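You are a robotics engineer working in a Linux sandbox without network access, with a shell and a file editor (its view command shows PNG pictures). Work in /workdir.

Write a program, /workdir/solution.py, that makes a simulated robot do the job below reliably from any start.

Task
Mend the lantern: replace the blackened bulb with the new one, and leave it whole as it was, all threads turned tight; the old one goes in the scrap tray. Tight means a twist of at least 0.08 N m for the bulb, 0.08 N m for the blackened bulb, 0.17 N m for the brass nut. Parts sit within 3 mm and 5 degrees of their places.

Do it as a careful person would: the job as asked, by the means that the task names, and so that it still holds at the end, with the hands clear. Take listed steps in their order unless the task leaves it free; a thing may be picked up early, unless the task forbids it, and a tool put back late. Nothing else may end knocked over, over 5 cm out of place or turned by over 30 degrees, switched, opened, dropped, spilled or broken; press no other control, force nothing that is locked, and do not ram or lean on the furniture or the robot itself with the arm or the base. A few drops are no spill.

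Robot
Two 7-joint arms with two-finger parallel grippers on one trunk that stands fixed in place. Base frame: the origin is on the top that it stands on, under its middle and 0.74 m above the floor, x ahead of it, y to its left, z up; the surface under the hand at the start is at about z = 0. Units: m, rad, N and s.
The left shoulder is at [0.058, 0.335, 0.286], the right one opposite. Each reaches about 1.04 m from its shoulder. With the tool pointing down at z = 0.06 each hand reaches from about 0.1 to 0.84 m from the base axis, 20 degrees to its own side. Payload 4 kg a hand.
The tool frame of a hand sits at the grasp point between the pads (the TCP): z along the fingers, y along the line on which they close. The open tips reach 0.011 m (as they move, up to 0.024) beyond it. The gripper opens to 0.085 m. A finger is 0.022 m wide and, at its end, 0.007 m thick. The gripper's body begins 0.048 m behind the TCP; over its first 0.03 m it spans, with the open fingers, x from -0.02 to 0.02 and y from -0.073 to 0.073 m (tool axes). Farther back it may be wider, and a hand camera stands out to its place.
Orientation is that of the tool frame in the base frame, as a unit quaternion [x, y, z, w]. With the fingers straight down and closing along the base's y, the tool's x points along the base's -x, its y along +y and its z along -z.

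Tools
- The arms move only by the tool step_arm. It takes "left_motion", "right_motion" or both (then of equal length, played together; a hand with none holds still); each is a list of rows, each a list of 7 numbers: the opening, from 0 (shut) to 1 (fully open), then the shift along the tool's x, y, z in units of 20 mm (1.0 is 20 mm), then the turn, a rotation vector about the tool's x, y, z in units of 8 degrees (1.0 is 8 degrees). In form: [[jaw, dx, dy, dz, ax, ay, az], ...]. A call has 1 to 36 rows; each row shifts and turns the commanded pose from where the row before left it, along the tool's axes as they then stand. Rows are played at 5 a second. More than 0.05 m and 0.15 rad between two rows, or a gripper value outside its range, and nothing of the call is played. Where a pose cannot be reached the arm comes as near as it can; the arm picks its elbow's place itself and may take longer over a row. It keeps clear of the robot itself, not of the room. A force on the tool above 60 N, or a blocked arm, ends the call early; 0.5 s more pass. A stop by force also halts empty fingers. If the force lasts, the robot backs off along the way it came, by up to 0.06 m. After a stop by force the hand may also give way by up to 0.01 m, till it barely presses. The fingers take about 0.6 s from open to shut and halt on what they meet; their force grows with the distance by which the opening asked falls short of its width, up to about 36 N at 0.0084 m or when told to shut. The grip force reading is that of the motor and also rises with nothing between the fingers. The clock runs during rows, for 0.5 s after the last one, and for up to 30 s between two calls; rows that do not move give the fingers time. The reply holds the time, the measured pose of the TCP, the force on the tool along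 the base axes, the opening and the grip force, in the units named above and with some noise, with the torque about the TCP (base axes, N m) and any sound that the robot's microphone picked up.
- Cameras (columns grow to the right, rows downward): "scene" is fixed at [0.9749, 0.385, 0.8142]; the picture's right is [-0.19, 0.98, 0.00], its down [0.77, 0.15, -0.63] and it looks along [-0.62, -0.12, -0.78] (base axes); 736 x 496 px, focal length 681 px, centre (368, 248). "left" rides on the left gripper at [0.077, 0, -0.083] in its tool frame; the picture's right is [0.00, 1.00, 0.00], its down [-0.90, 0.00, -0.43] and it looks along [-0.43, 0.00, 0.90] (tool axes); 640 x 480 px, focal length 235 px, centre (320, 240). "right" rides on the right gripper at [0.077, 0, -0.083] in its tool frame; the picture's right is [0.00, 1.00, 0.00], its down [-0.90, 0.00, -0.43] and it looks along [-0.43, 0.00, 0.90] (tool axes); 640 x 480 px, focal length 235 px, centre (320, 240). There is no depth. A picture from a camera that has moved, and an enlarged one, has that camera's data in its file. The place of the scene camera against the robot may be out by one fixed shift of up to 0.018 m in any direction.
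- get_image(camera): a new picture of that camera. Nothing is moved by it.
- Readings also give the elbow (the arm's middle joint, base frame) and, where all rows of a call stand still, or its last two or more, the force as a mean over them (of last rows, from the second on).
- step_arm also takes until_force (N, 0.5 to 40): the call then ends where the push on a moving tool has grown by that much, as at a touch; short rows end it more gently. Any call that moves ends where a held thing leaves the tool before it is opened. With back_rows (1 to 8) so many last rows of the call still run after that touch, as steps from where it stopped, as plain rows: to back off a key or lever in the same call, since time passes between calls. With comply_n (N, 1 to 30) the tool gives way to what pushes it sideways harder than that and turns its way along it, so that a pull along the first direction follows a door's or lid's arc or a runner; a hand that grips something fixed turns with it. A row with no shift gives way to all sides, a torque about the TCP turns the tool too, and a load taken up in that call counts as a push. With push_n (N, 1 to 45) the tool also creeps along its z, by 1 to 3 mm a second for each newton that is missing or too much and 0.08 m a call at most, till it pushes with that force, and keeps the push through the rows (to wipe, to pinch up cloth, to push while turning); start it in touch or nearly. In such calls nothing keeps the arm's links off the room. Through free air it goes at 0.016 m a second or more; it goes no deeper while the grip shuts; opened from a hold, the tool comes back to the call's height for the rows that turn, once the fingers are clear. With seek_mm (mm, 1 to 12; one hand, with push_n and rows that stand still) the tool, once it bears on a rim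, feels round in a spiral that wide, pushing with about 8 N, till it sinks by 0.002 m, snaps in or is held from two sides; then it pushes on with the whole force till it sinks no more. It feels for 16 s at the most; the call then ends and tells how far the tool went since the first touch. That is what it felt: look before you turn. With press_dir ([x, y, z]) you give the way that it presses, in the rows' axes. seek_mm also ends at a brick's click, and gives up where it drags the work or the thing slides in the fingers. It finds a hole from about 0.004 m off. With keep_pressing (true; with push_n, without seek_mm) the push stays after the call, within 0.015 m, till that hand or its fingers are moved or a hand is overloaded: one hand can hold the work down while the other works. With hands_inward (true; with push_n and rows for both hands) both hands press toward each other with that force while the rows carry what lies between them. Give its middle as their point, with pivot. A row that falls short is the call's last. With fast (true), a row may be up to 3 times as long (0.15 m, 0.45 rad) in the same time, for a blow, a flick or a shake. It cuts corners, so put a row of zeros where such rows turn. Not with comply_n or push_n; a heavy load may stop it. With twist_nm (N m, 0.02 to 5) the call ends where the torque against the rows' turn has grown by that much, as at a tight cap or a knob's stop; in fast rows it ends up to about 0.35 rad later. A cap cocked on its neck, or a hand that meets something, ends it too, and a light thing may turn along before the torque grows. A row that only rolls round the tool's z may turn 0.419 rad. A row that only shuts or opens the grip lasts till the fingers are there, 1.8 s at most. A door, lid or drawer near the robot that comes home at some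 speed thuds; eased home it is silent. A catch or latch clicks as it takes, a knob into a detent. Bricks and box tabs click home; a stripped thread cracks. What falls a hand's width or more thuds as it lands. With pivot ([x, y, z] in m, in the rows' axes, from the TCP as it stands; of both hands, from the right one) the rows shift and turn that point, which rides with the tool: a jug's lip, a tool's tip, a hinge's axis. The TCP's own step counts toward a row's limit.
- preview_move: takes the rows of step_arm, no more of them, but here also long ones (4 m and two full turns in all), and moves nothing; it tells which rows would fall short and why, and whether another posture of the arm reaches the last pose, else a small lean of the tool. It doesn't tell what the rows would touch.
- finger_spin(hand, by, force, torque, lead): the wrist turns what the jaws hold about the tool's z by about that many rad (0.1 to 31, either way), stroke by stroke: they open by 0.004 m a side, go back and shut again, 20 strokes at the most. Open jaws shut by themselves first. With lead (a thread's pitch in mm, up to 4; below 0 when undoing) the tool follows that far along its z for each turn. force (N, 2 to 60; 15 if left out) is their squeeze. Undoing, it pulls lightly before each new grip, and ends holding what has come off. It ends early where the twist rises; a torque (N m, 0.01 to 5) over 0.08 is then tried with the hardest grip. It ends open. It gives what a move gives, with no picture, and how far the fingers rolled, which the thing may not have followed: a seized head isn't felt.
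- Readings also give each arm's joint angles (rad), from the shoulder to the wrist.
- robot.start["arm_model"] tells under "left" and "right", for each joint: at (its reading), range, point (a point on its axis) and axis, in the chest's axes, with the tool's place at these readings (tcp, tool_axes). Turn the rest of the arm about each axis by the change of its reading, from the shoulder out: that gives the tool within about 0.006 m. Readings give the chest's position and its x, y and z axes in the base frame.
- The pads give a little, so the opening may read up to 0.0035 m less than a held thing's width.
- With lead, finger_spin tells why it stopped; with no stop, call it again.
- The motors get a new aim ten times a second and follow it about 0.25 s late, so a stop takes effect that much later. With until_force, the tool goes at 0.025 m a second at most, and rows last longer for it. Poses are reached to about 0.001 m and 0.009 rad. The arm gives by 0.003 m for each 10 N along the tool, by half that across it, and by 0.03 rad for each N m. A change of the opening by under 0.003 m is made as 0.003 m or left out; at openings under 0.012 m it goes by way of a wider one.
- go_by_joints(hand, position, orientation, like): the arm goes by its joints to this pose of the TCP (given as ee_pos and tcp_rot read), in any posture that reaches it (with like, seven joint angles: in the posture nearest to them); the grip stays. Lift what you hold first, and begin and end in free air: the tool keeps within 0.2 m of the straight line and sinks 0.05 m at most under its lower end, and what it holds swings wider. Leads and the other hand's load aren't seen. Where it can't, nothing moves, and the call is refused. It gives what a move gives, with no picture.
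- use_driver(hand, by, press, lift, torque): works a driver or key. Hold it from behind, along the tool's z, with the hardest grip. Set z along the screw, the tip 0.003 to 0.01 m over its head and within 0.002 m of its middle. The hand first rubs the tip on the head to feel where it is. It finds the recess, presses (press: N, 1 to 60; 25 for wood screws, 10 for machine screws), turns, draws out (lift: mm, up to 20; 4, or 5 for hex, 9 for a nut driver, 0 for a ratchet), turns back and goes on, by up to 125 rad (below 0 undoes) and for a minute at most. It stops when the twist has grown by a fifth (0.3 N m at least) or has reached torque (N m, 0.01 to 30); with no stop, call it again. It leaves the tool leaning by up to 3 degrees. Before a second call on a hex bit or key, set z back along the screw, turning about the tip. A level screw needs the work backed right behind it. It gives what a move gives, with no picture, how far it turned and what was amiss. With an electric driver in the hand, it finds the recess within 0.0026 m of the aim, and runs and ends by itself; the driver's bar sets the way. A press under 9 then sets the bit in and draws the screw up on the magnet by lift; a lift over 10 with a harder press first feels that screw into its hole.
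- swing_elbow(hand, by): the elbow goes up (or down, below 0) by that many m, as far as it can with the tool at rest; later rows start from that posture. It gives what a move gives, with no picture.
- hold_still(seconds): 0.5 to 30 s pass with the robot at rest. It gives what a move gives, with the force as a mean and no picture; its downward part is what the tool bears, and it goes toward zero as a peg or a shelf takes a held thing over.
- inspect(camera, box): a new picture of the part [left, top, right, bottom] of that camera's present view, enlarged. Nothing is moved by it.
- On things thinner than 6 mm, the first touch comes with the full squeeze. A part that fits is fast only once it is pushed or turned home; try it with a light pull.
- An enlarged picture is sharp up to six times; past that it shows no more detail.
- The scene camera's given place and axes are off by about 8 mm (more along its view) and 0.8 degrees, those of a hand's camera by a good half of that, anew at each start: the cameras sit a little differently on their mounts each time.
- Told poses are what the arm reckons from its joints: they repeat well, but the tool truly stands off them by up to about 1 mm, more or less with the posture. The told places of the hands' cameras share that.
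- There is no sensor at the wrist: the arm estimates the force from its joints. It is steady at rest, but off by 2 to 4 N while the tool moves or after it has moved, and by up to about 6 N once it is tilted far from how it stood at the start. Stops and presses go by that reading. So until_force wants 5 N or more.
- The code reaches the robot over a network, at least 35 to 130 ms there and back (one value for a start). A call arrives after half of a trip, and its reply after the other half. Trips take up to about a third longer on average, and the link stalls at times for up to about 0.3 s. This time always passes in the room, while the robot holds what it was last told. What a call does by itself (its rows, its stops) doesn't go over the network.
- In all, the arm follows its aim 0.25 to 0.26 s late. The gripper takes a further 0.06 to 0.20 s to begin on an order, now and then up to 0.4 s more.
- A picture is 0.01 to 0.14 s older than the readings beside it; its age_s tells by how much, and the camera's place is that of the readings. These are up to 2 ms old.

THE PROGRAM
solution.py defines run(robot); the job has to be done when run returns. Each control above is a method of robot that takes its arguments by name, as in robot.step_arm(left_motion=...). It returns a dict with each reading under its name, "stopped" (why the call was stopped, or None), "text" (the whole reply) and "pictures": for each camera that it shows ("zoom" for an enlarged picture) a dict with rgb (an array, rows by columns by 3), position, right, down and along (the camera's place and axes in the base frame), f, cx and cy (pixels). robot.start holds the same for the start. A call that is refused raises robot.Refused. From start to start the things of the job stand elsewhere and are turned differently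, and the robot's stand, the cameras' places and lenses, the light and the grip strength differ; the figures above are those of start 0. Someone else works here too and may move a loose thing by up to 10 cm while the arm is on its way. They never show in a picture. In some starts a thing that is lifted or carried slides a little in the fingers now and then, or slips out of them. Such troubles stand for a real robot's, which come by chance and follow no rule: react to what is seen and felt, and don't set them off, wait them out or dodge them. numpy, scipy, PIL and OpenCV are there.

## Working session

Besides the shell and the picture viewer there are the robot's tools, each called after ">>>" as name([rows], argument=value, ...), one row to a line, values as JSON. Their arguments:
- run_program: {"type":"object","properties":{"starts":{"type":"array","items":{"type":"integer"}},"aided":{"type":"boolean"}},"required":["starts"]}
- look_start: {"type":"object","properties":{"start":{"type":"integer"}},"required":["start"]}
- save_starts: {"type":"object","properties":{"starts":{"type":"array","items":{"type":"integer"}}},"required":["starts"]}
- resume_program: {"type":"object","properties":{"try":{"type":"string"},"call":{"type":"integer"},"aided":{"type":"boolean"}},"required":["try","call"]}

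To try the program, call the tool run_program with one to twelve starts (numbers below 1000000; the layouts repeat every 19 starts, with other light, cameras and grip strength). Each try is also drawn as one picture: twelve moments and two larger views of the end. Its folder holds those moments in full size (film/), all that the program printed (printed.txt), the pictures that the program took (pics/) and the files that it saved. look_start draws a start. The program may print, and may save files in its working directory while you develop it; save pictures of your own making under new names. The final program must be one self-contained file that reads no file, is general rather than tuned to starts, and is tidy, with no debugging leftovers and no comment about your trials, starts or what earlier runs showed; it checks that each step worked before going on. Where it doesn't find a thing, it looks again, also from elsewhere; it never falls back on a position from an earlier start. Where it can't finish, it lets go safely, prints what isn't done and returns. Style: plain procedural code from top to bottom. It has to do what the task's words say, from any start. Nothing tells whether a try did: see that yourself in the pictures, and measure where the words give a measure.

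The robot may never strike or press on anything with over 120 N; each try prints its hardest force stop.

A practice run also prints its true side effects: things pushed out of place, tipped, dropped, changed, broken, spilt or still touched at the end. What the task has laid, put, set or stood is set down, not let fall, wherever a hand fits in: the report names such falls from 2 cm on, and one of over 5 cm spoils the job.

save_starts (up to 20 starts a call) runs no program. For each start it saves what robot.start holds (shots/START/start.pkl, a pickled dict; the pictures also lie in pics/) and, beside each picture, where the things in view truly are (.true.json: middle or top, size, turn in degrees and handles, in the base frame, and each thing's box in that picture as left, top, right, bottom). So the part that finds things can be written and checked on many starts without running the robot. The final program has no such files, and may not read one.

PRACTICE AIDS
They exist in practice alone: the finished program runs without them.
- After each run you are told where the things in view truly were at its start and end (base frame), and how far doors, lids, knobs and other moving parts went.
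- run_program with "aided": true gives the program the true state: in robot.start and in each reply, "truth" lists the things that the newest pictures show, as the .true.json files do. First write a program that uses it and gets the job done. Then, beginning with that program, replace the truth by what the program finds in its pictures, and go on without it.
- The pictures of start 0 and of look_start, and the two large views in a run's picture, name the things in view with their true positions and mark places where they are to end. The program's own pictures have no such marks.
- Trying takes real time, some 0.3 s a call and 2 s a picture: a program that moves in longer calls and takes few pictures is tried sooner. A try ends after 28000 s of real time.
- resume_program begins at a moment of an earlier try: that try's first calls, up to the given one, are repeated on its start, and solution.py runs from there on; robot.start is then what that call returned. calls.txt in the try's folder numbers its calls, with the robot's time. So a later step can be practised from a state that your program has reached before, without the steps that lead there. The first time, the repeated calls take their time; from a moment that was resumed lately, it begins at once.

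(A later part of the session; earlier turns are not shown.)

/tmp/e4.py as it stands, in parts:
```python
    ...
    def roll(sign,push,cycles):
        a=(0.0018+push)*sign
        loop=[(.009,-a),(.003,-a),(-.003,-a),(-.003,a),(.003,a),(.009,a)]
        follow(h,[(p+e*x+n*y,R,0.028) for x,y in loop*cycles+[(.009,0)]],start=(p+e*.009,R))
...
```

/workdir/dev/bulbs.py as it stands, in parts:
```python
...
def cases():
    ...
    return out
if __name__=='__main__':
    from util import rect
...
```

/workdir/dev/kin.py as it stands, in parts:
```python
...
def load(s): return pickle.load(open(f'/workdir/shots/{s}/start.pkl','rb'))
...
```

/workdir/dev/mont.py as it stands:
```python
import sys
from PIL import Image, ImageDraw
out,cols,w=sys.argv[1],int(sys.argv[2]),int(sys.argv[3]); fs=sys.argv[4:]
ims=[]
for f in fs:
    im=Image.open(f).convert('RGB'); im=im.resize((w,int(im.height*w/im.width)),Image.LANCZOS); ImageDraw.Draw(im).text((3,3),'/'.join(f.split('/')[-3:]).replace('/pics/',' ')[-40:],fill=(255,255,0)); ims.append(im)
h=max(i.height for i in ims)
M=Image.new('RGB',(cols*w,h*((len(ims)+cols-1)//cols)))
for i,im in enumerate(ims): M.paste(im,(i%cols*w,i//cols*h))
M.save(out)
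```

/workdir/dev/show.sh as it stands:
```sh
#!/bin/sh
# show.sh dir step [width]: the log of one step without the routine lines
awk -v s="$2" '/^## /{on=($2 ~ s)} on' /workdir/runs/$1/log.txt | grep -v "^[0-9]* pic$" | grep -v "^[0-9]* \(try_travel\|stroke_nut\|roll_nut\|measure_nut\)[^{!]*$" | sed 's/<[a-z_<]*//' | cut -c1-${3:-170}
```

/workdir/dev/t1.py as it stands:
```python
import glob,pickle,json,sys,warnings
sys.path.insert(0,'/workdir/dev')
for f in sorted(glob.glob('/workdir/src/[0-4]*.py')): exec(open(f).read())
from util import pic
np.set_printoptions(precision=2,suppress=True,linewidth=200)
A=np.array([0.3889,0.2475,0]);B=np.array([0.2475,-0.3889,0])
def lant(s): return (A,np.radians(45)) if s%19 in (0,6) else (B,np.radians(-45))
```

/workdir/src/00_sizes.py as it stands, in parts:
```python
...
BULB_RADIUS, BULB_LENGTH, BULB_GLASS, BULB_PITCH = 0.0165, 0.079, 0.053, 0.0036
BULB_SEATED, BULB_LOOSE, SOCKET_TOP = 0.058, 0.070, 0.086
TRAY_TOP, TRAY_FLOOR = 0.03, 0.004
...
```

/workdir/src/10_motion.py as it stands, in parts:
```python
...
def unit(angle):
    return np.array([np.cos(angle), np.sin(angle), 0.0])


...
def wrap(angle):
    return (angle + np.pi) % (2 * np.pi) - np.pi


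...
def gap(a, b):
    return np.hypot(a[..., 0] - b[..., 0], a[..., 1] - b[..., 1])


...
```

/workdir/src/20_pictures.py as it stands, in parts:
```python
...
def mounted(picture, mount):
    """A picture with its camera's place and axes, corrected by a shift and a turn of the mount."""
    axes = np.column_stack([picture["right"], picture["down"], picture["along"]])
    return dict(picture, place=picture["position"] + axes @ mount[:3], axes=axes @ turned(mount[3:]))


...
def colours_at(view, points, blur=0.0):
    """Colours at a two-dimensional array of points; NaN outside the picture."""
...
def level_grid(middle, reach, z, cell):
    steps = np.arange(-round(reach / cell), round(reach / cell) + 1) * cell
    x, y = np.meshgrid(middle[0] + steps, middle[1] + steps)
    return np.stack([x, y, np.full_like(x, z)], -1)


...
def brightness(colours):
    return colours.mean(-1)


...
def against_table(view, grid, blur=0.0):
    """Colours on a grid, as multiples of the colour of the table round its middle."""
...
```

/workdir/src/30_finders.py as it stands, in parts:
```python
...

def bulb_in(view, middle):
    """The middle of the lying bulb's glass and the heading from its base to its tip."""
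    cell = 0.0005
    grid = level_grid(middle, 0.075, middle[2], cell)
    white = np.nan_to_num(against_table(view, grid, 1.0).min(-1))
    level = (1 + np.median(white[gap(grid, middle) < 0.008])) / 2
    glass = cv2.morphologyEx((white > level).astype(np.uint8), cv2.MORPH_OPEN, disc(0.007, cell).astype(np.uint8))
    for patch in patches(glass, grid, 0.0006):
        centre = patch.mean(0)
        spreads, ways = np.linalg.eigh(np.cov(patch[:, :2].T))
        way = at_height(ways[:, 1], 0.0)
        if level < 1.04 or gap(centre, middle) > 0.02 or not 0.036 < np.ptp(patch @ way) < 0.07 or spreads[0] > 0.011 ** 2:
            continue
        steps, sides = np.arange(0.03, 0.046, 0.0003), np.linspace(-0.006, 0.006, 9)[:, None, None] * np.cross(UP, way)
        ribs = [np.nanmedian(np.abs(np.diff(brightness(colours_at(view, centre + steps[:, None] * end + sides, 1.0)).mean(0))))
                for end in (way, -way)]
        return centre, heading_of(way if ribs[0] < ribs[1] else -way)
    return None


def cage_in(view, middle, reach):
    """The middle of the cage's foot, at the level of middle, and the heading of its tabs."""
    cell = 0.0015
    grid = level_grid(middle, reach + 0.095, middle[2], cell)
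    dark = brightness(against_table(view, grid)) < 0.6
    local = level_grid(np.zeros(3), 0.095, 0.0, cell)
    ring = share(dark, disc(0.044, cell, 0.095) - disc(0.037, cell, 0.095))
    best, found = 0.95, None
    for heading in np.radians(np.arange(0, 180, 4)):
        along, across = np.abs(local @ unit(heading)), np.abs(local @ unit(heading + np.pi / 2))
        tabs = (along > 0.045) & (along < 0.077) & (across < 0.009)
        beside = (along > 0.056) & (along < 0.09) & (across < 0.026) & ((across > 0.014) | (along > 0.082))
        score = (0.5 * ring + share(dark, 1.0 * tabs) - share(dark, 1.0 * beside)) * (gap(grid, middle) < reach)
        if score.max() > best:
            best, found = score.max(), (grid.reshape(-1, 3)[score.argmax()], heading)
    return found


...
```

View /tmp/b.png

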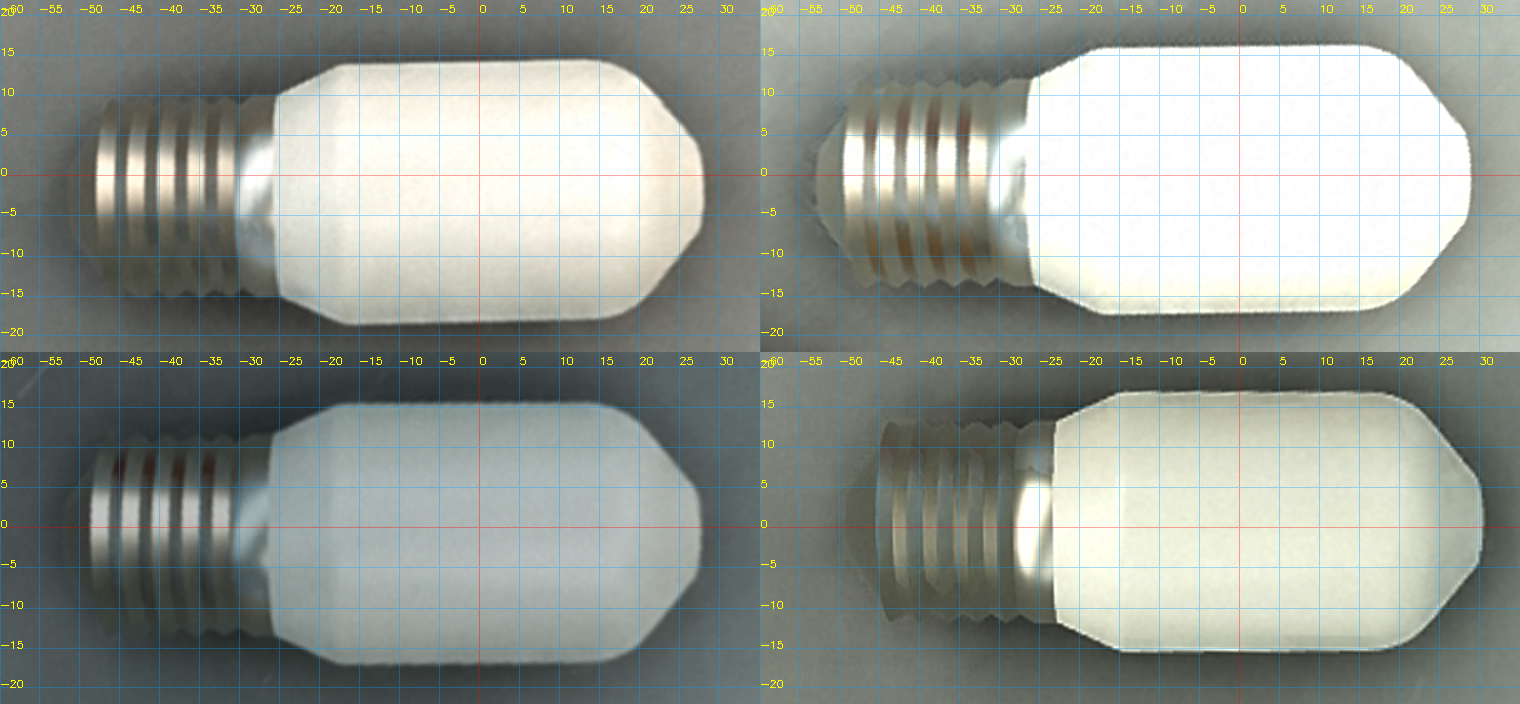

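```bash
cd /workdir && cp -r src old/src_021 && python3 - <<'EOF'
import sys; sys.path.insert(0,'dev'); from ed import *
sub('src/00_sizes.py','BULB_SEATED, BULB_LOOSE,','''GLASS_ALONG, GLASS_RADII = [-0.0265, -0.0183, 0.013, 0.0165, 0.0195, 0.0265], [0.0125, 0.0165, 0.0165, 0.0153, 0.013, 0.0045]
BULB_SEATED, BULB_LOOSE,''')
fn('src/30_finders.py','bulb_in','''def bulb_in(view, middle):
    """The middle of the lying bulb's glass and the heading from its base to its tip, by the best fit of its outline."""
    cell = 0.0005
    grid, local = level_grid(middle, 0.055, middle[2], cell), level_grid(np.zeros(3), 0.032, 0.0, cell)
    slopes = np.gradient(np.nan_to_num(brightness(against_table(view, grid, 1.0)), nan=1.0))
    edges = slopes / np.maximum(np.hypot(*slopes), 0.05)
    best, found = 0.3, None
    for heading in np.radians(np.arange(0, 360, 2)):
        radii = np.interp(local @ unit(heading), GLASS_ALONG, GLASS_RADII, left=0, right=0)
        outline = np.gradient(ndimage.gaussian_filter(1.0 * (np.abs(local @ unit(heading + np.pi / 2)) < radii), 0.8))
        score = sum(cv2.filter2D(edge, -1, part) for edge, part in zip(edges, outline)) / np.hypot(*outline).sum()
        score *= gap(grid, middle) < 0.022
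        if score.max() > best:
            best, found = score.max(), (grid.reshape(-1, 3)[score.argmax()], heading)
    return found
''')
EOF
cat > /tmp/t2.py <<'EOF'
exec(open('/workdir/dev/bulbs.py').read().split("if __name__")[0])
import time,inspect
src=open('/workdir/src/30_finders.py').read()
src=src[src.index('def bulb_in'):src.index('def cage_in')].replace("    best, found","    S.clear()\n    best, found").replace("        if score.max() > best","        S.append(score.max())\n        if score.max() > best")
S=[];exec(src)
for f,g,h in cases():
    t=time.time();r=bulb_in(mounted(pic(f),np.zeros(6)),g+[0.003,-0.002,0]); s=np.array(S); i=s.argmax(); o=np.roll(s,-i)
    print(f[14:],'best %.2f opp %.2f'%(s[i],o[70:110].max()), r and ('dh %.1f'%np.degrees(wrap(r[1]-h)), ((r[0]-g)@unit(r[1])*1000).round(1)),'%.1fs'%(time.time()-t))
EOF
python3 /tmp/t2.py; python3 dev/bulbs.py
```

```text
/workdir/runs/021_start13/pics/377_zoom NoneTraceback (most recent call last):
  File "<stdin>", line 2, in <module>
  File "/workdir/dev/ed.py", line 2, in sub
    p='/workdir/src/'+p; s=open(p).read(); assert s.count(a)==1,(p,a[:60],s.count(a)); open(p,'w').write(s.replace(a,b))
                           ~~~~^^^
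FileNotFoundError: [Errno 2] No such file or directory: '/workdir/src/src/00_sizes.py'
Traceback (most recent call last):
  File "/tmp/t2.py", line 7, in <module>
    t=time.time();r=bulb_in(mounted(pic(f),np.zeros(6)),g+[0.003,-0.002,0]); s=np.array(S); i=s.argmax(); o=np.roll(s,-i)
                                                                                              ~~~~~~~~^^
ValueError: attempt to get argmax of an empty sequence
```

View /tmp/b.png

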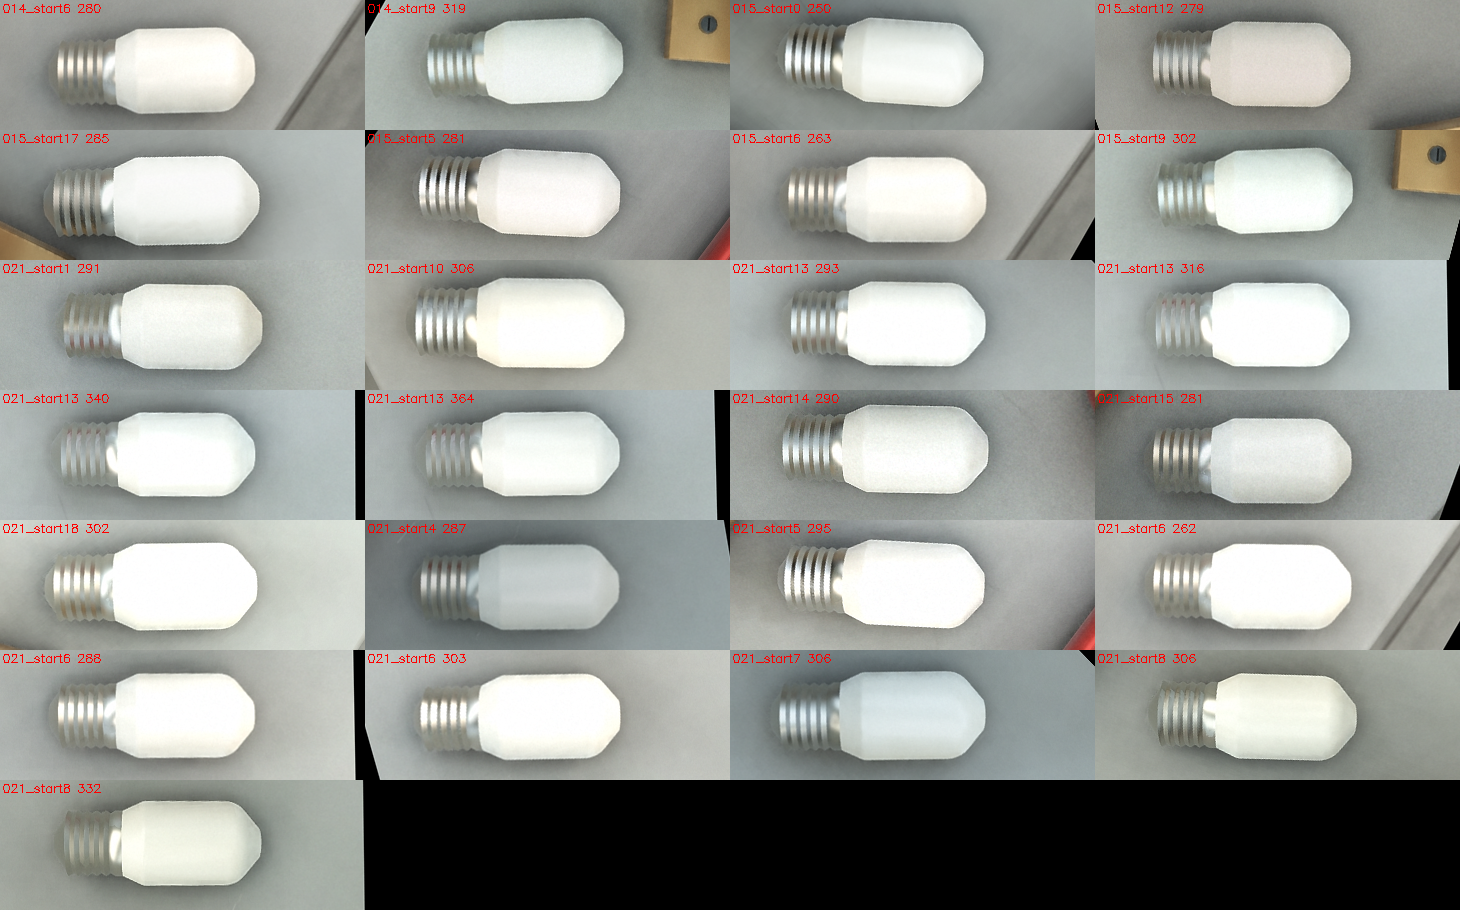

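```bash
cd /workdir && python3 - <<'EOF'
import sys; sys.path.insert(0,'dev'); from ed import *
sub('00_sizes.py','BULB_SEATED, BULB_LOOSE,','''GLASS_ALONG, GLASS_RADII = [-0.0265, -0.0183, 0.013, 0.0165, 0.0195, 0.0265], [0.0125, 0.0165, 0.0165, 0.0153, 0.013, 0.0045]
BULB_SEATED, BULB_LOOSE,''')
fn('30_finders.py','bulb_in','''def bulb_in(view, middle):
    """The middle of the lying bulb's glass and the heading from its base to its tip, by the best fit of its outline."""
    cell = 0.0005
    grid, local = level_grid(middle, 0.055, middle[2], cell), level_grid(np.zeros(3), 0.032, 0.0, cell)
    slopes = np.gradient(np.nan_to_num(brightness(against_table(view, grid, 1.0)), nan=1.0))
    edges = slopes / np.maximum(np.hypot(*slopes), 0.05)
    best, found = 0.3, None
    for heading in np.radians(np.arange(0, 360, 2)):
        radii = np.interp(local @ unit(heading), GLASS_ALONG, GLASS_RADII, left=0, right=0)
        outline = np.gradient(ndimage.gaussian_filter(1.0 * (np.abs(local @ unit(heading + np.pi / 2)) < radii), 0.8))
        score = sum(cv2.filter2D(edge, -1, part) for edge, part in zip(edges, outline)) / np.hypot(*outline).sum()
        score *= gap(grid, middle) < 0.022
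        if score.max() > best:
            best, found = score.max(), (grid.reshape(-1, 3)[score.argmax()], heading)
    return found
''')
EOF
python3 /tmp/t2.py
```

```text
Traceback (most recent call last):
  File "/tmp/t2.py", line 7, in <module>
    t=time.time();r=bulb_in(mounted(pic(f),np.zeros(6)),g+[0.003,-0.002,0]); s=np.array(S); i=s.argmax(); o=np.roll(s,-i)
                                                                                              ~~~~~~~~^^
ValueError: attempt to get argmax of an empty sequence
```

```bash
cd /workdir && sed -i 's/"    S.clear()\\n    best, found")/"    S.clear()\\n    best, found",1)/' /tmp/t2.py && python3 /tmp/t2.py
```

```text
014_start6/pics/280_zoom best 0.85 opp 0.76 ('dh 1.0', np.float64(1.4)) 2.2s
014_start9/pics/319_zoom best 0.74 opp 0.67 ('dh 2.9', np.float64(2.2)) 1.7s
015_start0/pics/250_zoom best 0.81 opp 0.73 ('dh -3.7', np.float64(3.7)) 1.7s
015_start12/pics/279_zoom best 0.81 opp 0.68 ('dh 0.1', np.float64(-0.5)) 1.7s
015_start17/pics/285_zoom best 0.72 opp 0.71 ('dh 0.7', np.float64(7.4)) 1.6s
015_start5/pics/281_zoom best 0.79 opp 0.76 ('dh -2.0', np.float64(-6.9)) 1.7s
015_start6/pics/263_zoom best 0.87 opp 0.77 ('dh -0.1', np.float64(2.8)) 1.6s
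015_start9/pics/302_zoom best 0.78 opp 0.67 ('dh 2.3', np.float64(0.7)) 1.7s
021_start1/pics/291_zoom best 0.81 opp 0.76 ('dh 179.4', np.float64(5.1)) 1.9s
021_start10/pics/306_zoom best 0.70 opp 0.62 ('dh -0.2', np.float64(7.3)) 2.4s
021_start13/pics/293_zoom best 0.79 opp 0.65 ('dh -0.2', np.float64(7.0)) 2.7s
021_start13/pics/316_zoom best 0.80 opp 0.68 ('dh -0.5', np.float64(7.4)) 2.7s
021_start13/pics/340_zoom best 0.80 opp 0.67 ('dh -0.5', np.float64(8.3)) 2.3s
021_start13/pics/364_zoom best 0.79 opp 0.65 ('dh -0.5', np.float64(7.4)) 2.3s
021_start13/pics/377_zoom best 0.11 opp 0.08 None 2.2s
021_start14/pics/290_zoom best 0.74 opp 0.73 ('dh -179.7', np.float64(3.4)) 2.3s
021_start15/pics/281_zoom best 0.83 opp 0.77 ('dh -0.4', np.float64(3.8)) 2.3s
021_start18/pics/302_zoom best 0.73 opp 0.69 ('dh 0.9', np.float64(-0.8)) 2.2s
021_start4/pics/287_zoom best 0.86 opp 0.77 ('dh 0.4', np.float64(1.8)) 2.3s
021_start5/pics/295_zoom best 0.78 opp 0.73 ('dh -1.9', np.float64(-6.0)) 2.1s
021_start6/pics/262_zoom best 0.85 opp 0.74 ('dh -0.5', np.float64(3.1)) 2.1s
021_start6/pics/288_zoom best 0.86 opp 0.72 ('dh -0.3', np.float64(3.4)) 2.4s
021_start6/pics/303_zoom best 0.81 opp 0.73 ('dh 1.4', np.float64(-1.1)) 2.3s
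021_start7/pics/306_zoom best 0.73 opp 0.72 ('dh 2.5', np.float64(4.5)) 2.0s
021_start8/pics/306_zoom best 0.81 opp 0.78 ('dh -3.1', np.float64(2.9)) 1.8s
021_start8/pics/332_zoom best 0.86 opp 0.77 ('dh 0.1', np.float64(2.3)) 2.1s
```

```bash
cd /workdir && python3 - <<'EOF'
import sys; sys.path.insert(0,'dev'); from ed import *
fn('30_finders.py','bulb_in','''def thread_in(view, glass, heading):
    """How strongly ribs of the bulb's pitch show beyond this end of its glass."""
    steps, sides = np.arange(0.031, 0.05, 0.0003), np.linspace(-0.008, 0.008, 9)[:, None, None] * unit(heading + np.pi / 2)
    slopes = np.gradient(brightness(colours_at(view, glass + steps[:, None] * unit(heading) + sides, 1.0)), axis=1)
    return np.abs(np.nan_to_num(slopes) @ (np.hanning(len(steps)) * np.exp(2j * np.pi * steps / BULB_PITCH))).mean()


def bulb_in(view, middle):
    """The middle of the lying bulb's glass, by the best fit of its outline, and the heading from its base to its tip."""
    cell = 0.0005
    grid, local = level_grid(middle, 0.055, middle[2], cell), level_grid(np.zeros(3), 0.032, 0.0, cell)
    slopes = np.gradient(np.nan_to_num(brightness(against_table(view, grid, 1.0)), nan=1.0))
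    edges = slopes / np.maximum(np.hypot(*slopes), 0.05)
    fits = []
    for heading in np.radians(np.arange(0, 360, 2)):
        radii = np.interp(local @ unit(heading), GLASS_ALONG, GLASS_RADII, left=0, right=0)
        outline = np.gradient(ndimage.gaussian_filter(1.0 * (np.abs(local @ unit(heading + np.pi / 2)) < radii), 0.8))
        score = sum(cv2.filter2D(edge, -1, part) for edge, part in zip(edges, outline)) / np.hypot(*outline).sum()
        score *= gap(grid, middle) < 0.022
        fits.append((score.max(), grid.reshape(-1, 3)[score.argmax()], heading))
    fits.sort(key=lambda fit: -fit[0])
    for score, glass, heading in fits[:12]:
        if score > 0.35 and thread_in(view, glass, heading + np.pi) > 2 * thread_in(view, glass, heading):
            return glass, heading
    return None
''')
EOF
cat > /tmp/t2.py <<'EOF'
exec(open('/workdir/dev/bulbs.py').read().split("if __name__")[0])
import time,inspect,pickle
for f,g,h in cases():
    st=pickle.load(open(sorted(glob.glob(f.split('/pics')[0]+'/state_*stand_new*'))[0],'rb')) if glob.glob(f.split('/pics')[0]+'/state_*stand_new*') else None
    m=st['mount'][st['main']] if st else np.zeros(6)
    v=mounted(pic(f),m);r=bulb_in(v,g+[0.003,-0.002,0])
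    print(f[14:], r and ('dh %.1f'%np.degrees(wrap(r[1]-h)), 'along %.1f'%((r[0]-g)@unit(r[1])*1000), 'ribs %.1f %.1f'%(thread_in(v,r[0],r[1]+np.pi),thread_in(v,*r))))
EOF
python3 /tmp/t2.py
```

```text
014_start6/pics/280_zoom ('dh 1.0', 'along 1.8', 'ribs 169.2 3.1')
014_start9/pics/319_zoom ('dh 2.9', 'along 3.8', 'ribs 135.3 8.7')
015_start0/pics/250_zoom ('dh -3.7', 'along 1.2', 'ribs 295.5 1.3')
015_start12/pics/279_zoom ('dh 0.1', 'along 2.0', 'ribs 167.3 2.9')
015_start17/pics/285_zoom ('dh 0.7', 'along 2.2', 'ribs 152.5 1.6')
015_start5/pics/281_zoom ('dh -2.0', 'along 1.9', 'ribs 312.1 4.2')
015_start6/pics/263_zoom ('dh -0.1', 'along 2.3', 'ribs 175.1 2.6')
015_start9/pics/302_zoom ('dh 2.3', 'along 1.7', 'ribs 131.8 6.7')
021_start1/pics/291_zoom ('dh 179.4', 'along 4.9', 'ribs 75.6 3.9')
021_start10/pics/306_zoom ('dh -0.2', 'along 1.9', 'ribs 227.2 2.5')
021_start13/pics/293_zoom ('dh -0.2', 'along 1.3', 'ribs 151.1 1.3')
021_start13/pics/316_zoom ('dh -0.5', 'along 1.8', 'ribs 81.2 2.3')
021_start13/pics/340_zoom ('dh -0.5', 'along 2.2', 'ribs 82.7 2.1')
021_start13/pics/364_zoom ('dh -0.5', 'along 2.0', 'ribs 80.9 1.9')
021_start13/pics/377_zoom None
021_start14/pics/290_zoom ('dh -1.7', 'along 2.6', 'ribs 204.6 4.8')
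021_start15/pics/281_zoom ('dh -0.4', 'along 2.3', 'ribs 197.2 4.6')
021_start18/pics/302_zoom ('dh 0.9', 'along 2.1', 'ribs 145.5 2.2')
021_start4/pics/287_zoom ('dh 0.4', 'along 1.5', 'ribs 163.5 1.2')
021_start5/pics/295_zoom ('dh -1.9', 'along 1.4', 'ribs 343.3 3.0')
021_start6/pics/262_zoom ('dh -0.5', 'along 2.1', 'ribs 172.5 2.5')
021_start6/pics/288_zoom ('dh -0.3', 'along 1.5', 'ribs 153.2 2.3')
021_start6/pics/303_zoom ('dh 1.4', 'along 2.2', 'ribs 167.9 2.5')
021_start7/pics/306_zoom ('dh 0.5', 'along 1.1', 'ribs 163.9 2.1')
021_start8/pics/306_zoom ('dh -1.1', 'along 3.8', 'ribs 148.3 2.2')
021_start8/pics/332_zoom ('dh 0.1', 'along 3.4', 'ribs 52.9 1.9')
```

```bash
cd /workdir && sed -i 's/> 2 \* thread_in/> 3 * thread_in/; s/fits\[:12\]/fits[:30]/' src/30_finders.py; for s in 4 6 7 10 14; do echo == $s; grep -B3 "spin_bulb<" runs/021_start$s/log.txt | grep "spin_bulb<\|try_travel" | sed 's/<[a-z_<]*//; s/F\[[^]]*\] //; s/{[^}]*}//g' | cut -c1-260; done
```

```text
== 4
215 try_travel r t459 246.7 -388.2 169.9 y45 l0 M0.15 w50.3/0 e-0 q[-0.5 -0.  -0.2  2.4 -0.   0.8 -2. ]
218 spin_bulb r t509 247.1 -388.7 134.9 y-63 l1 M0.14 w48.1/0 e-5 q[-0.9  0.1 -0.7  2.5  0.1  0.6  2.2] !fingers rolled: -10.681|strokes: 4 
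219 spin_bulb r t553 247.6 -388.5 144.7 y67 l1 M0.11 w32.6/38 e-96 q[-1.2  1.2 -2.1  2.5  0.9  1.6  2.9] !fingers rolled: -8.552|strokes: 4|stopped: it has come off its thread and is still held 
270 try_travel r t628 246.9 -388.1 181.1 y86 l0 M0.15 w50.7/0 e-14 q[ 0.8 -0.2  1.   2.4  0.2  0.8 -1.7]
273 spin_bulb r t679 247.7 -388.9 136.0 y14 l1 M0.20 w47.7/0 e1 q[ 0.2  0.1  0.5  2.5 -0.   0.6 -2.5] !fingers rolled: 10.681|strokes: 5 
274 spin_bulb r t732 247.2 -388.4 131.5 y140 l1 M0.11 w47.7/0 e0 q[-0.1  0.1  0.2  2.5 -0.   0.6 -0.4] !fingers rolled: 8.029|strokes: 5|stopped: the twist at the wrist rose to the torque asked for 
== 6
194 try_travel l t448 388.2 248.2 168.4 y135 l0 M0.01 w50.6/0 e-1 q[ 0.4  0.3  0.2  2.1 -0.1  0.8  0.6]
197 spin_bulb l t508 388.9 248.0 135.5 y-152 l1 M0.12 w47.7/0 e-6 q[ 0.5  0.3  0.4  2.1 -0.2  0.7 -0.5] !fingers rolled: -10.681|strokes: 5 
198 spin_bulb l t551 390.1 248.6 146.4 y28 l0 M0.05 w32.3/44 e-42 q[ 1.2  0.6  1.4  2.1 -0.8  1.  -3. ] !fingers rolled: -9.425|strokes: 4|stopped: it has come off its thread and is still held 
293 try_travel l t693 388.4 247.2 179.7 y107 l0 M0.12 w50.6/0 e2 q[ 0.2  0.2 -0.   2.   0.   0.9  1. ]
296 spin_bulb l t745 389.3 247.8 136.2 y34 l0 M0.00 w47.7/0 e31 q[-0.5  0.6 -1.1  2.1  0.7  0.9  1.6] !fingers rolled: 10.681|strokes: 5 
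297 spin_bulb l t797 388.6 248.2 132.8 y101 l1 M0.08 w47.7/0 e16 q[-0.3  0.4 -0.6  2.1  0.4  0.7  0.8] !fingers rolled: 8.046|strokes: 6|stopped: the twist at the wrist rose to the torque asked for 
== 7
233 try_travel r t503 248.3 -387.5 169.1 y45 l0 M0.26 w50.4/0 e-0 q[-0.6 -0.  -0.3  2.4 -0.   0.8 -2.1]
236 spin_bulb r t554 248.3 -389.5 135.7 y-64 l0 M0.10 w47.6/0 e-5 q[-0.9  0.1 -0.7  2.5  0.1  0.6  2.2] !fingers rolled: -10.681|strokes: 4 
237 spin_bulb r t597 247.6 -390.1 146.1 y66 l0 M0.11 w32.4/45 e-98 q[-1.2  1.2 -2.1  2.5  0.9  1.6  2.9] !fingers rolled: -8.552|strokes: 4|stopped: it has come off its thread and is still held 
289 try_travel r t669 248.7 -387.9 180.6 y-133 l0 M0.24 w50.4/0 e17 q[-1.7 -0.2 -1.2  2.4 -0.3  0.9  1.6]
292 spin_bulb r t710 247.4 -389.3 134.6 y-25 l1 M0.18 w47.6/0 e79 q[-2.4 -1.  -1.1  2.5 -0.9  1.4 -1.8] !fingers rolled: 10.681|strokes: 4 
293 spin_bulb r t762 247.6 -389.5 130.6 y36 l1 M0.13 w47.6/0 e52 q[-2.3 -0.7 -1.3  2.5 -0.8  1.  -1. ] !fingers rolled: 7.994|strokes: 5|stopped: the twist at the wrist rose to the torque asked for 
== 10
231 try_travel r t546 247.2 -389.8 169.3 y45 l0 M0.06 w50.0/0 e1 q[-1.  -0.  -0.6  2.4 -0.   0.8 -2. ]
234 spin_bulb r t596 247.9 -389.2 134.2 y-64 l0 M-0.03 w47.9/0 e-5 q[-0.9  0.1 -0.6  2.5  0.1  0.6  2.2] !fingers rolled: -10.681|strokes: 4 
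235 spin_bulb r t639 247.1 -389.6 144.1 y66 l0 M-0.06 w32.5/45 e-98 q[-1.2  1.2 -2.1  2.5  0.9  1.6  2.9] !fingers rolled: -8.552|strokes: 4|stopped: it has come off its thread and is still held 
288 try_travel r t716 246.3 -388.5 180.5 y-139 l0 M0.16 w50.0/0 e22 q[-1.8 -0.3 -1.2  2.4 -0.3  0.9  1.6]
291 spin_bulb r t767 247.1 -389.2 135.2 y149 l0 M0.05 w47.6/0 e25 q[-2.3 -0.3 -1.6  2.5 -0.5  0.7  0.5] !fingers rolled: 10.681|strokes: 5 
292 spin_bulb r t809 247.7 -388.8 131.4 y33 l1 M0.10 w47.6/0 e58 q[-2.3 -0.7 -1.3  2.5 -0.8  1.1 -1. ] !fingers rolled: 7.871|strokes: 5|stopped: the twist at the wrist rose to the torque asked for 
== 14
221 try_travel r t478 247.3 -388.9 169.6 y45 l1 M-0.09 w50.4/0 e1 q[-1.1 -0.  -0.7  2.4 -0.   0.8 -2. ]
224 spin_bulb r t527 247.1 -388.4 135.4 y-63 l1 M-0.13 w48.0/0 e-5 q[-1.   0.1 -0.7  2.5  0.1  0.6  2.2] !fingers rolled: -10.681|strokes: 4 
225 spin_bulb r t570 248.0 -388.7 145.3 y68 l1 M-0.24 w32.4/34 e-99 q[-1.2  1.2 -2.1  2.5  0.9  1.6  2.9] !fingers rolled: -8.552|strokes: 4|stopped: it has come off its thread and is still held 
275 try_travel r t638 247.0 -389.6 181.7 y-126 l0 M0.05 w49.7/0 e35 q[-2.  -0.4 -1.2  2.4 -0.5  1.   2. ]
278 spin_bulb r t690 247.2 -388.7 135.3 y161 l0 M0.00 w47.6/0 e25 q[-2.3 -0.3 -1.6  2.5 -0.5  0.7  0.7] !fingers rolled: 10.681|strokes: 5 
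279 spin_bulb r t732 247.5 -388.1 130.7 y47 l1 M-0.18 w48.0/0 e55 q[-2.3 -0.7 -1.3  2.5 -0.8  1.  -0.8] !fingers rolled: 7.889|strokes: 5|stopped: the twist at the wrist rose to the torque asked for 
```

```bash
cd /workdir && for d in runs/021_start*; do awk '/^## /{on=($2 ~ "scrap")} on' $d/log.txt | grep " scrap_old_bulb r\| scrap_old_bulb l" | head -1 | sed 's/<[a-z_<]*//; s/{[^}]*}//g' | cut -c1-130 | sed "s/^/$(basename $d) /"; done; dev/show.sh 021_start14 scrap 230 | tail -8; awk '/^## /{on=($2 ~ "scrap")} on' runs/021_start14/log.txt | grep try_travel | tail -4 | cut -c1-170
```

```text
021_start1 237 scrap_old_bulb r t623 431.4 -544.2 51.8 y-104 l54 F[-3  0  5] M-0.13 w32.4/26 e-41 
021_start10 248 scrap_old_bulb r t666 509.9 -543.9 53.5 y95 l54 F[0 1 2] M0.16 w32.5/46 e50 !row 10 (right hand): force 
021_start13 239 scrap_old_bulb r t606 460.9 -505.8 52.7 y108 l54 F[-1  2  1] M0.06 w32.3/25 e54 !row 10 (right hand): force 
021_start14 238 scrap_old_bulb r t596 558.3 -473.8 58.5 y60 l53 F[ 2 -1  0] M-0.10 w32.4/21 e30 !the right forearm leant on something, up to 2
021_start15 231 scrap_old_bulb r t592 431.9 -494.8 50.7 y-115 l54 F[-2 -2  3] M-0.19 w32.4/20 e-4 
021_start18 246 scrap_old_bulb r t635 471.3 -510.5 52.7 y26 l54 F[1 1 2] M0.25 w32.5/26 e29 !the right wrist leant on something, up to 16 N|ro
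021_start4 232 scrap_old_bulb r t582 465.4 -542.2 52.6 y-85 l54 F[-1 -2  2] M-0.19 w32.6/23 e-32 !row 11 (right hand): force 
021_start5 240 scrap_old_bulb r t594 526.0 -538.6 61.2 y94 l42 F[-2  2  2] M0.09 w32.0/44 e20 
021_start6 211 scrap_old_bulb l t581 535.6 442.4 51.6 y-39 l54 F[-1  0  4] M0.16 w32.3/28 e-68 
021_start7 250 scrap_old_bulb r t624 501.6 -569.7 51.0 y-148 l54 F[-2  2  3] M0.24 w32.4/24 e-48 
021_start8 248 scrap_old_bulb r t665 501.3 -479.5 51.8 y-140 l54 F[1 2 2] M-0.05 w32.5/23 e-57 !row 10 (right hand): force  
230 straighten r t577 247.8 -388.7 360.4 y68 l1 F[0 1 0] M-0.25 w32.4/21 e-103 {old [ 247 -389  328] y-22 t1 hand[ 0.3  0.8 32.4]}
231 straighten r t587 461.1 -456.0 359.6 y162 l0 F[1 0 1] M0.09 w32.4/21 e-2 q[-0.3  0.3 -0.   1.4  0.   1.5 -0. ] {old [ 461 -456  327] y73 t1 hand[-0.1  0.2 32.6]}
233 try_travel r t590 567.5 -426.7 200.1 y68 l0 F[-1  1  2] M0.12 w32.4/21 e8 q[-0.   0.6  0.3  1.4 -0.2  1.2 -1.6] {old [ 568 -427  168] y-22 t1 hand[-0.1 -0.5 32.1]}
236 try_travel r t592 553.4 -473.4 125.5 y61 l54 F[ 2 -1  2] M-0.09 w32.4/21 e29 q[ 0.4  1.1  0.6  1.2  0.3  1.4 -2.1] {old [ 540 -496  106] y-29 t53 hand[-0.4  0.7 32.7]}
237 try_travel r t593 554.2 -473.2 79.8 y61 l54 F[ 2 -1  0] M-0.15 w32.4/21 e30 q[ 0.4  1.2  0.6  1.2  0.3  1.4 -2.2] {old [ 542 -496   60] y-29 t53 hand[-0.6 -0.4 32.6]}
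238 scrap_old_bulb r t596 558.3 -473.8 58.5 y60 l53 F[ 2 -1  0] M-0.10 w32.4/21 e30 !the right forearm leant on something, up to 29 N {old [ 546 -496   39] y-30 t52 hand[-0.2  0.3 32. ]}
239 set_opening r t597 558.6 -474.3 58.6 y60 l53 F[ 1 -1  1] M-0.06 w46.0/0 e30 !the right forearm leant on something, up to 33 N {old [ 546 -486   21] y-30 t91 hand[-20.1   5.8  35.7]} {tray [ 542 -495   15] y-49 t0 hand[-19.    
240 scrap_old_bulb r t598 553.6 -473.5 109.6 y61 l54 F[ 2 -1 -1] M-0.17 w46.0/0 e30 !the right forearm leant on something, up to 28 N {leaflet [ 388 -168  133] y-29 t0}
233 try_travel<travel_to_any<look_from_above r t590 567.5 -426.7 200.1 y68 l0 F[-1  1  2] M0.12 w32.4/21 e8 q[-0.   0.6  0.3  1.4 -0.2  1.2 -1.6] {old [ 568 -427  168] y-
236 try_travel<travel_to_any<scrap_old_bulb r t592 553.4 -473.4 125.5 y61 l54 F[ 2 -1  2] M-0.09 w32.4/21 e29 q[ 0.4  1.1  0.6  1.2  0.3  1.4 -2.1] {old [ 540 -496  106] 
237 try_travel<travel_to_any<scrap_old_bulb r t593 554.2 -473.2 79.8 y61 l54 F[ 2 -1  0] M-0.15 w32.4/21 e30 q[ 0.4  1.2  0.6  1.2  0.3  1.4 -2.2] {old [ 542 -496   60] y
242 try_travel<travel_to_any<look_from_above r t600 579.1 -428.3 199.9 y61 l0 F[ 0 -2  2] M0.02 w46.0/0 e10 q[ 0.   0.6  0.3  1.4 -0.2  1.2 -1.7]
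```

```bash
cd /workdir && python3 dev/mont.py /tmp/m.png 2 736 runs/021_start14/pics/000_scene.png runs/021_start6/pics/000_scene.png runs/021_start14/pics/000_left.png runs/021_start6/pics/000_left.png; python3 - <<'EOF'
import json,glob,numpy as np
for s in [0,6,1,2,3,14,18]:
    f=glob.glob(f'/workdir/shots/{s}/pics/*scene*.true.json') or glob.glob(f'/workdir/shots/{s}/*scene*.true.json')
    if not f: print(s,'none'); continue
    t=json.load(open(f[0])); t=t if isinstance(t,list) else t.get('things',t)
    a=np.radians(45 if s in(0,6) else -45)
    for x in t:
        if x['name'] in('leaflet',) or 'tray' in x['name']:
            c=np.array(x['centre']); print(s,x['name'],'u %.3f v %.3f z %.3f'%(c[0]*np.cos(a)+c[1]*np.sin(a),-c[0]*np.sin(a)+c[1]*np.cos(a),c[2]),x.get('size'),round(x['yaw']-np.degrees(a)))
EOF
```

```text
Traceback (most recent call last):
  File "<stdin>", line 9, in <module>
KeyError: 'centre'
```

View /tmp/m.png

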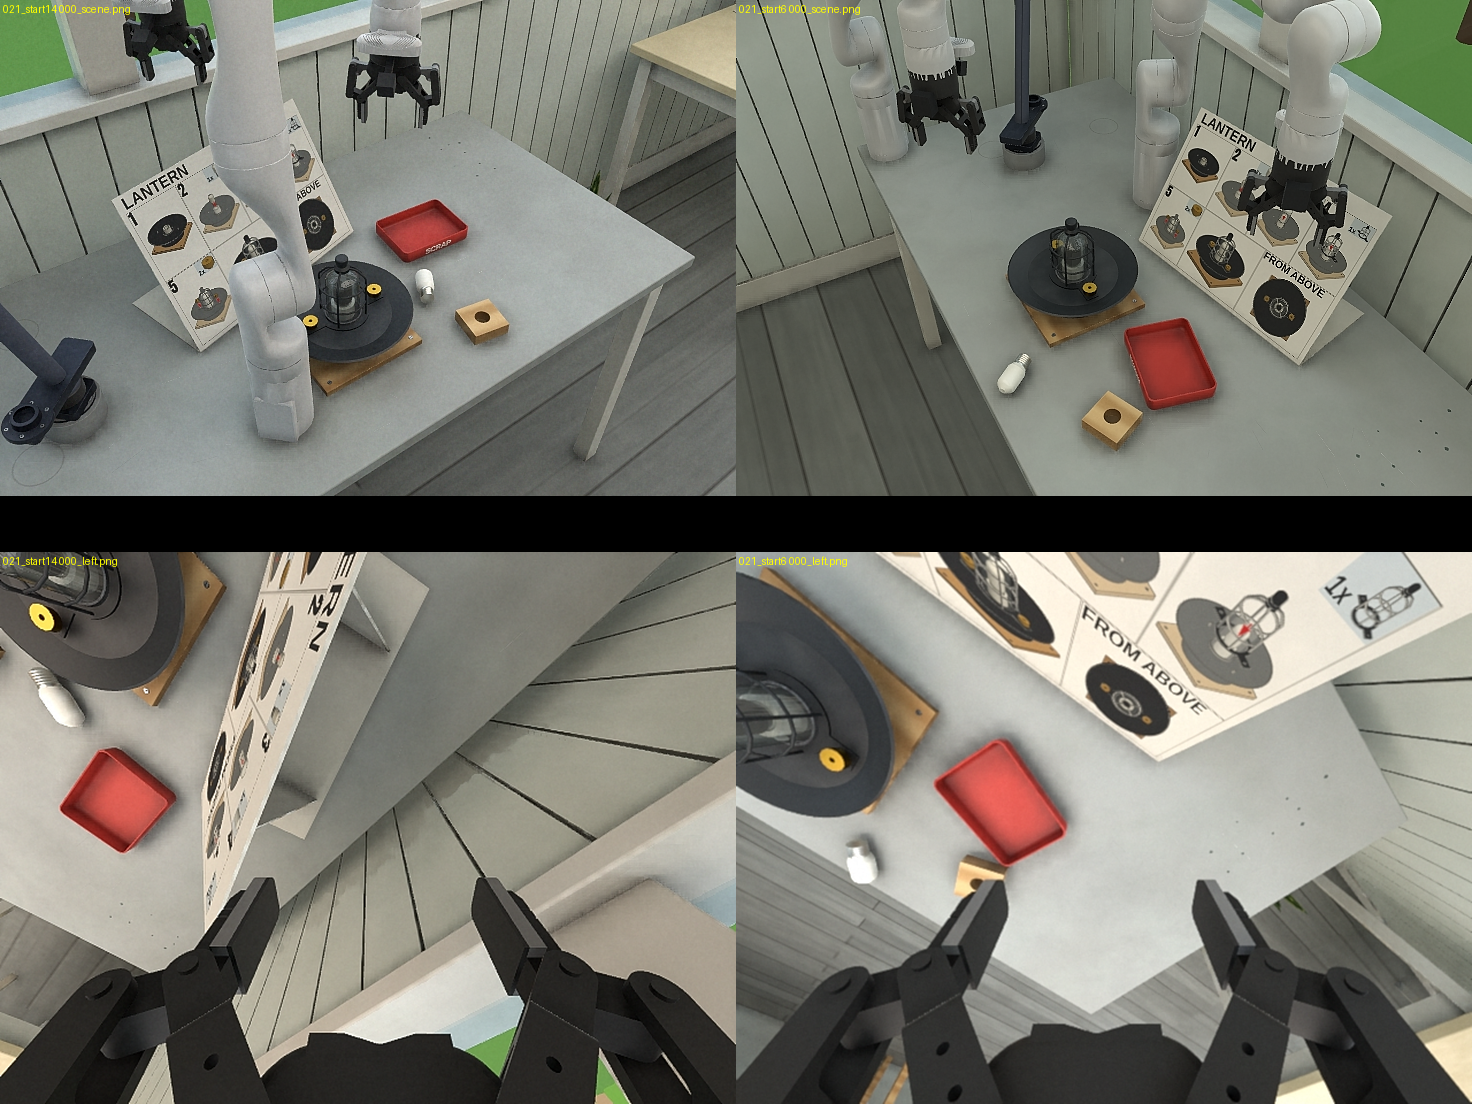

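```bash
cd /workdir && grep -B2 -h "left the tool" runs/*/log.txt | sed 's/ q\[[^]]*\]//; s/F\[[^]]*\] M[-0-9.]* //' | cut -c1-330; grep -l "left the tool" runs/*/log.txt; ls runs | wc -l
```

```text
move r t213.3 p[0.2474, -0.3882, 0.1932] yaw 134.8 tilt 0.6 F[-1.6, -1.8, 3.2] M[0.04, -0.22, -0.2] w0.0221 39 STOP stopped in row 3 (right hand): force [([0.247, -0.389, 0.12], -45.0, 0)]
move r t214.5 p[0.2476, -0.3881, 0.1934] yaw 134.8 tilt 0.4 F[0.0, -1.6, -0.2] M[-0.05, 0.33, -0.15] w0.0221 39 STOP stopped in row 2 (right hand): force [([0.247, -0.389, 0.12], -45.0, 0)]
move r t215.7 p[0.2817, -0.4519, 0.2142] yaw 134.7 tilt 0.2 F[2.3, 0.3, -0.2] M[-0.04, 0.75, -0.05] w0.0000 30 STOP stopped in row 4 (right hand): the held thing left the tool; the commanded pose is now the measured one [([0.248, -0.389, 0.12], -45.0, 0)]
--
grip r t230.3 p[0.2481, -0.3896, 0.1356] yaw 135.1 tilt 0.4 F[-0.7, 2.1, 26.8] M[0.0, 0.54, -0.18] w0.0840 38 [([0.247, -0.389, 0.103], -45.0, 0)]
move r t231.7 p[0.2477, -0.3894, 0.136] yaw 135.0 tilt 0.6 F[4.5, 0.0, -1.3] M[0.11, 0.34, -0.18] w0.0840 36 STOP stopped in row 2 (right hand): force [([0.247, -0.389, 0.103], -45.0, 0)]
move r t233.5 p[0.2787, -0.3928, 0.1636] yaw 133.4 tilt 11.5 F[12.7, -6.7, 7.0] M[-0.25, 0.35, 0.33] w0.0551 0 STOP stopped in row 5 (right hand): the held thing left the tool; the commanded pose is now the measured one [([0.243, -0.384, 0.106], -44.0, 7)]
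--
move r t218.3 p[0.2473, -0.3889, 0.193] yaw 134.8 tilt 0.2 F[-2.2, 0.1, 2.0] M[-0.24, -0.12, 0.08] w0.0221 44 STOP stopped in row 3 (right hand): force [([0.247, -0.389, 0.12], -45.0, 0)]
move r t219.5 p[0.2474, -0.389, 0.1929] yaw 135.0 tilt 0.1 F[-2.1, 0.9, 2.0] M[-0.33, -0.01, 0.11] w0.0221 44 STOP stopped in row 2 (right hand): force [([0.247, -0.389, 0.12], -45.0, 0)]
move r t220.7 p[0.2765, -0.4512, 0.2186] yaw 134.8 tilt 0.2 F[-1.4, 0.7, -0.1] M[-0.18, -0.2, -0.08] w0.0000 30 STOP stopped in row 4 (right hand): the held thing left the tool; the commanded pose is now the measured one [([0.247, -0.389, 0.12], -45.0, 0)]
--
move r t233.5 p[0.2471, -0.39, 0.1386] yaw 134.3 tilt 1.5 F[-5.9, 7.3, 37.9] M[-1.16, 0.82, -0.15] w0.0867 28 [([0.247, -0.389, 0.103], -45.0, 0)]
grip r t234.9 p[0.2487, -0.3894, 0.1409] yaw 135.2 tilt 3.0 F[-1.5, 19.9, 39.8] M[-1.51, 1.48, -0.84] w0.0816 38 [([0.247, -0.389, 0.103], -45.0, 0)]
move r t236.3 p[0.2557, -0.386, 0.1512] yaw 135.0 tilt 0.6 F[0.9, 3.6, 12.5] M[-0.07, -0.34, -0.06] w0.0588 19 STOP stopped in row 3 (right hand): the held thing left the tool; the commanded pose is now the measured one [([0.252, -0.386, 0.105], -45.0, 5)]
--
grip l t441.4 p[0.2004, -0.3208, 0.0882] yaw 93.4 tilt 14.7 F[1.9, 1.6, 0.7] M[0.22, -0.23, 0.0] w0.0208 18 [([0.201, -0.342, 0.073], -108.0, 0), ([0.294, -0.436, 0.067], -45.0, 0)] [([0.247, -0.389, 0.12], -45.0, 0)]
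pull l t442.8 p[0.2004, -0.3206, 0.0883] yaw 93.3 tilt 14.5 F[2.2, -0.9, -5.4] M[0.29, -0.25, -0.01] w0.0208 19 [([0.201, -0.342, 0.073], -106.0, 0), ([0.294, -0.436, 0.067], -45.0, 0)] [([0.247, -0.389, 0.12], -45.0, 0)]
move l t444.0 p[0.1967, -0.3228, 0.108] yaw 92.9 tilt 14.7 F[-1.5, -0.4, 0.5] M[-0.11, -0.1, -0.09] w0.0185 0 STOP stopped in row 1 (left hand): the held thing left the tool; the commanded pose is now the measured one [([0.201, -0.342, 0.073], -99.0, 0), ([0.294, -0.436, 0.067], -45.0, 0)] [([0.247, -0.389, 0.12], -45.0, 0)]
--
chest position: [-0.0001, 0.0, 0.2858]
chest axes: [[1.0, 0.0, 0.0], [0.0, 1.0, 0.0], [0.0, 0.0, 1.0]]
stopped in row 1 (left hand): the held thing left the tool; the commanded pose is now the measured one
--
grip l t441.9 p[0.2001, -0.3199, 0.0889] yaw 93.6 tilt 14.7 F[0.8, 3.8, 1.1] M[0.09, -0.5, 0.08] w0.0211 21 [([0.201, -0.342, 0.073], -141.0, 0), ([0.294, -0.436, 0.067], -45.0, 0)] [([0.247, -0.389, 0.12], -45.0, 0)]
pull l t442.7 p[0.2001, -0.3199, 0.089] yaw 93.6 tilt 14.6 F[1.5, 0.6, -4.2] M[0.11, -0.49, 0.08] w0.0207 20 [([0.201, -0.342, 0.073], -141.0, 0), ([0.294, -0.436, 0.067], -45.0, 0)] [([0.247, -0.389, 0.12], -45.0, 0)]
move l t443.9 p[0.1958, -0.3225, 0.1091] yaw 93.3 tilt 15.0 F[-1.0, -2.0, -1.4] M[0.05, -0.15, -0.1] w0.0180 0 STOP stopped in row 1 (left hand): the held thing left the tool; the commanded pose is now the measured one [([0.201, -0.342, 0.073], -146.0, 0), ([0.294, -0.436, 0.067], -45.0, 0)] [([0.247, -0.389, 0.12], -45.0, 0)]
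--
chest position: [-0.0002, -0.0001, 0.2859]
chest axes: [[1.0, 0.0, 0.0], [0.0, 1.0, 0.0], [0.0, 0.0, 1.0]]
stopped in row 1 (left hand): the held thing left the tool; the commanded pose is now the measured one
--
199 comes_off<take_off_nut r t410 294.3 -440.7 98.8 y-87 l15 w24.8/0 {nut1 [ 294 -436   73] y9 t0 hand[-2.1 -0.1 26.1]}
  = comes_off True
200 take_off_nut r t411 295.1 -440.5 114.7 y-87 l15 w17.7/0 !row 1 (right hand): the held thing left the tool
--
164 set_opening<grip<grip_cage l t387 389.2 247.7 193.6 y135 l0 w22.1/38
165 take_off_cage l t389 389.7 248.1 211.5 y135 l0 w22.1/38 {cage [390 248 138] y45 t0 hand[ 0.3 -0.  73.5]}
166 take_off_cage l t390 389.0 248.7 258.9 y135 l0 w12.2/0 !row 4 (left hand): the held thing left the tool {globe [388 247 103] y45 t0} {cage [381 246 131] y39 t3}
--
559 land<lower_into<start_nut l t1211 200.4 -336.4 97.2 y92 l15 w23.6/19 e11
560 land<lower_into<start_nut l t1212 200.6 -336.4 100.7 y92 l15 w23.6/19 e11 {nut0 [ 201 -342   73] y128 t0 hand[-1.6 -0.2 28.2]}
561 land<lower_into<start_nut l t1213 203.1 -340.3 112.2 y93 l15 w17.3/0 e11 !row 1 (left hand): the held thing left the tool
runs/007_start16/log.txt
runs/007_start5/log.txt
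runs/009_start16/log.txt
runs/009_start5/log.txt
runs/014_start5/log.txt
runs/015_start6/log.txt
runs/021_start15/log.txt
61
```

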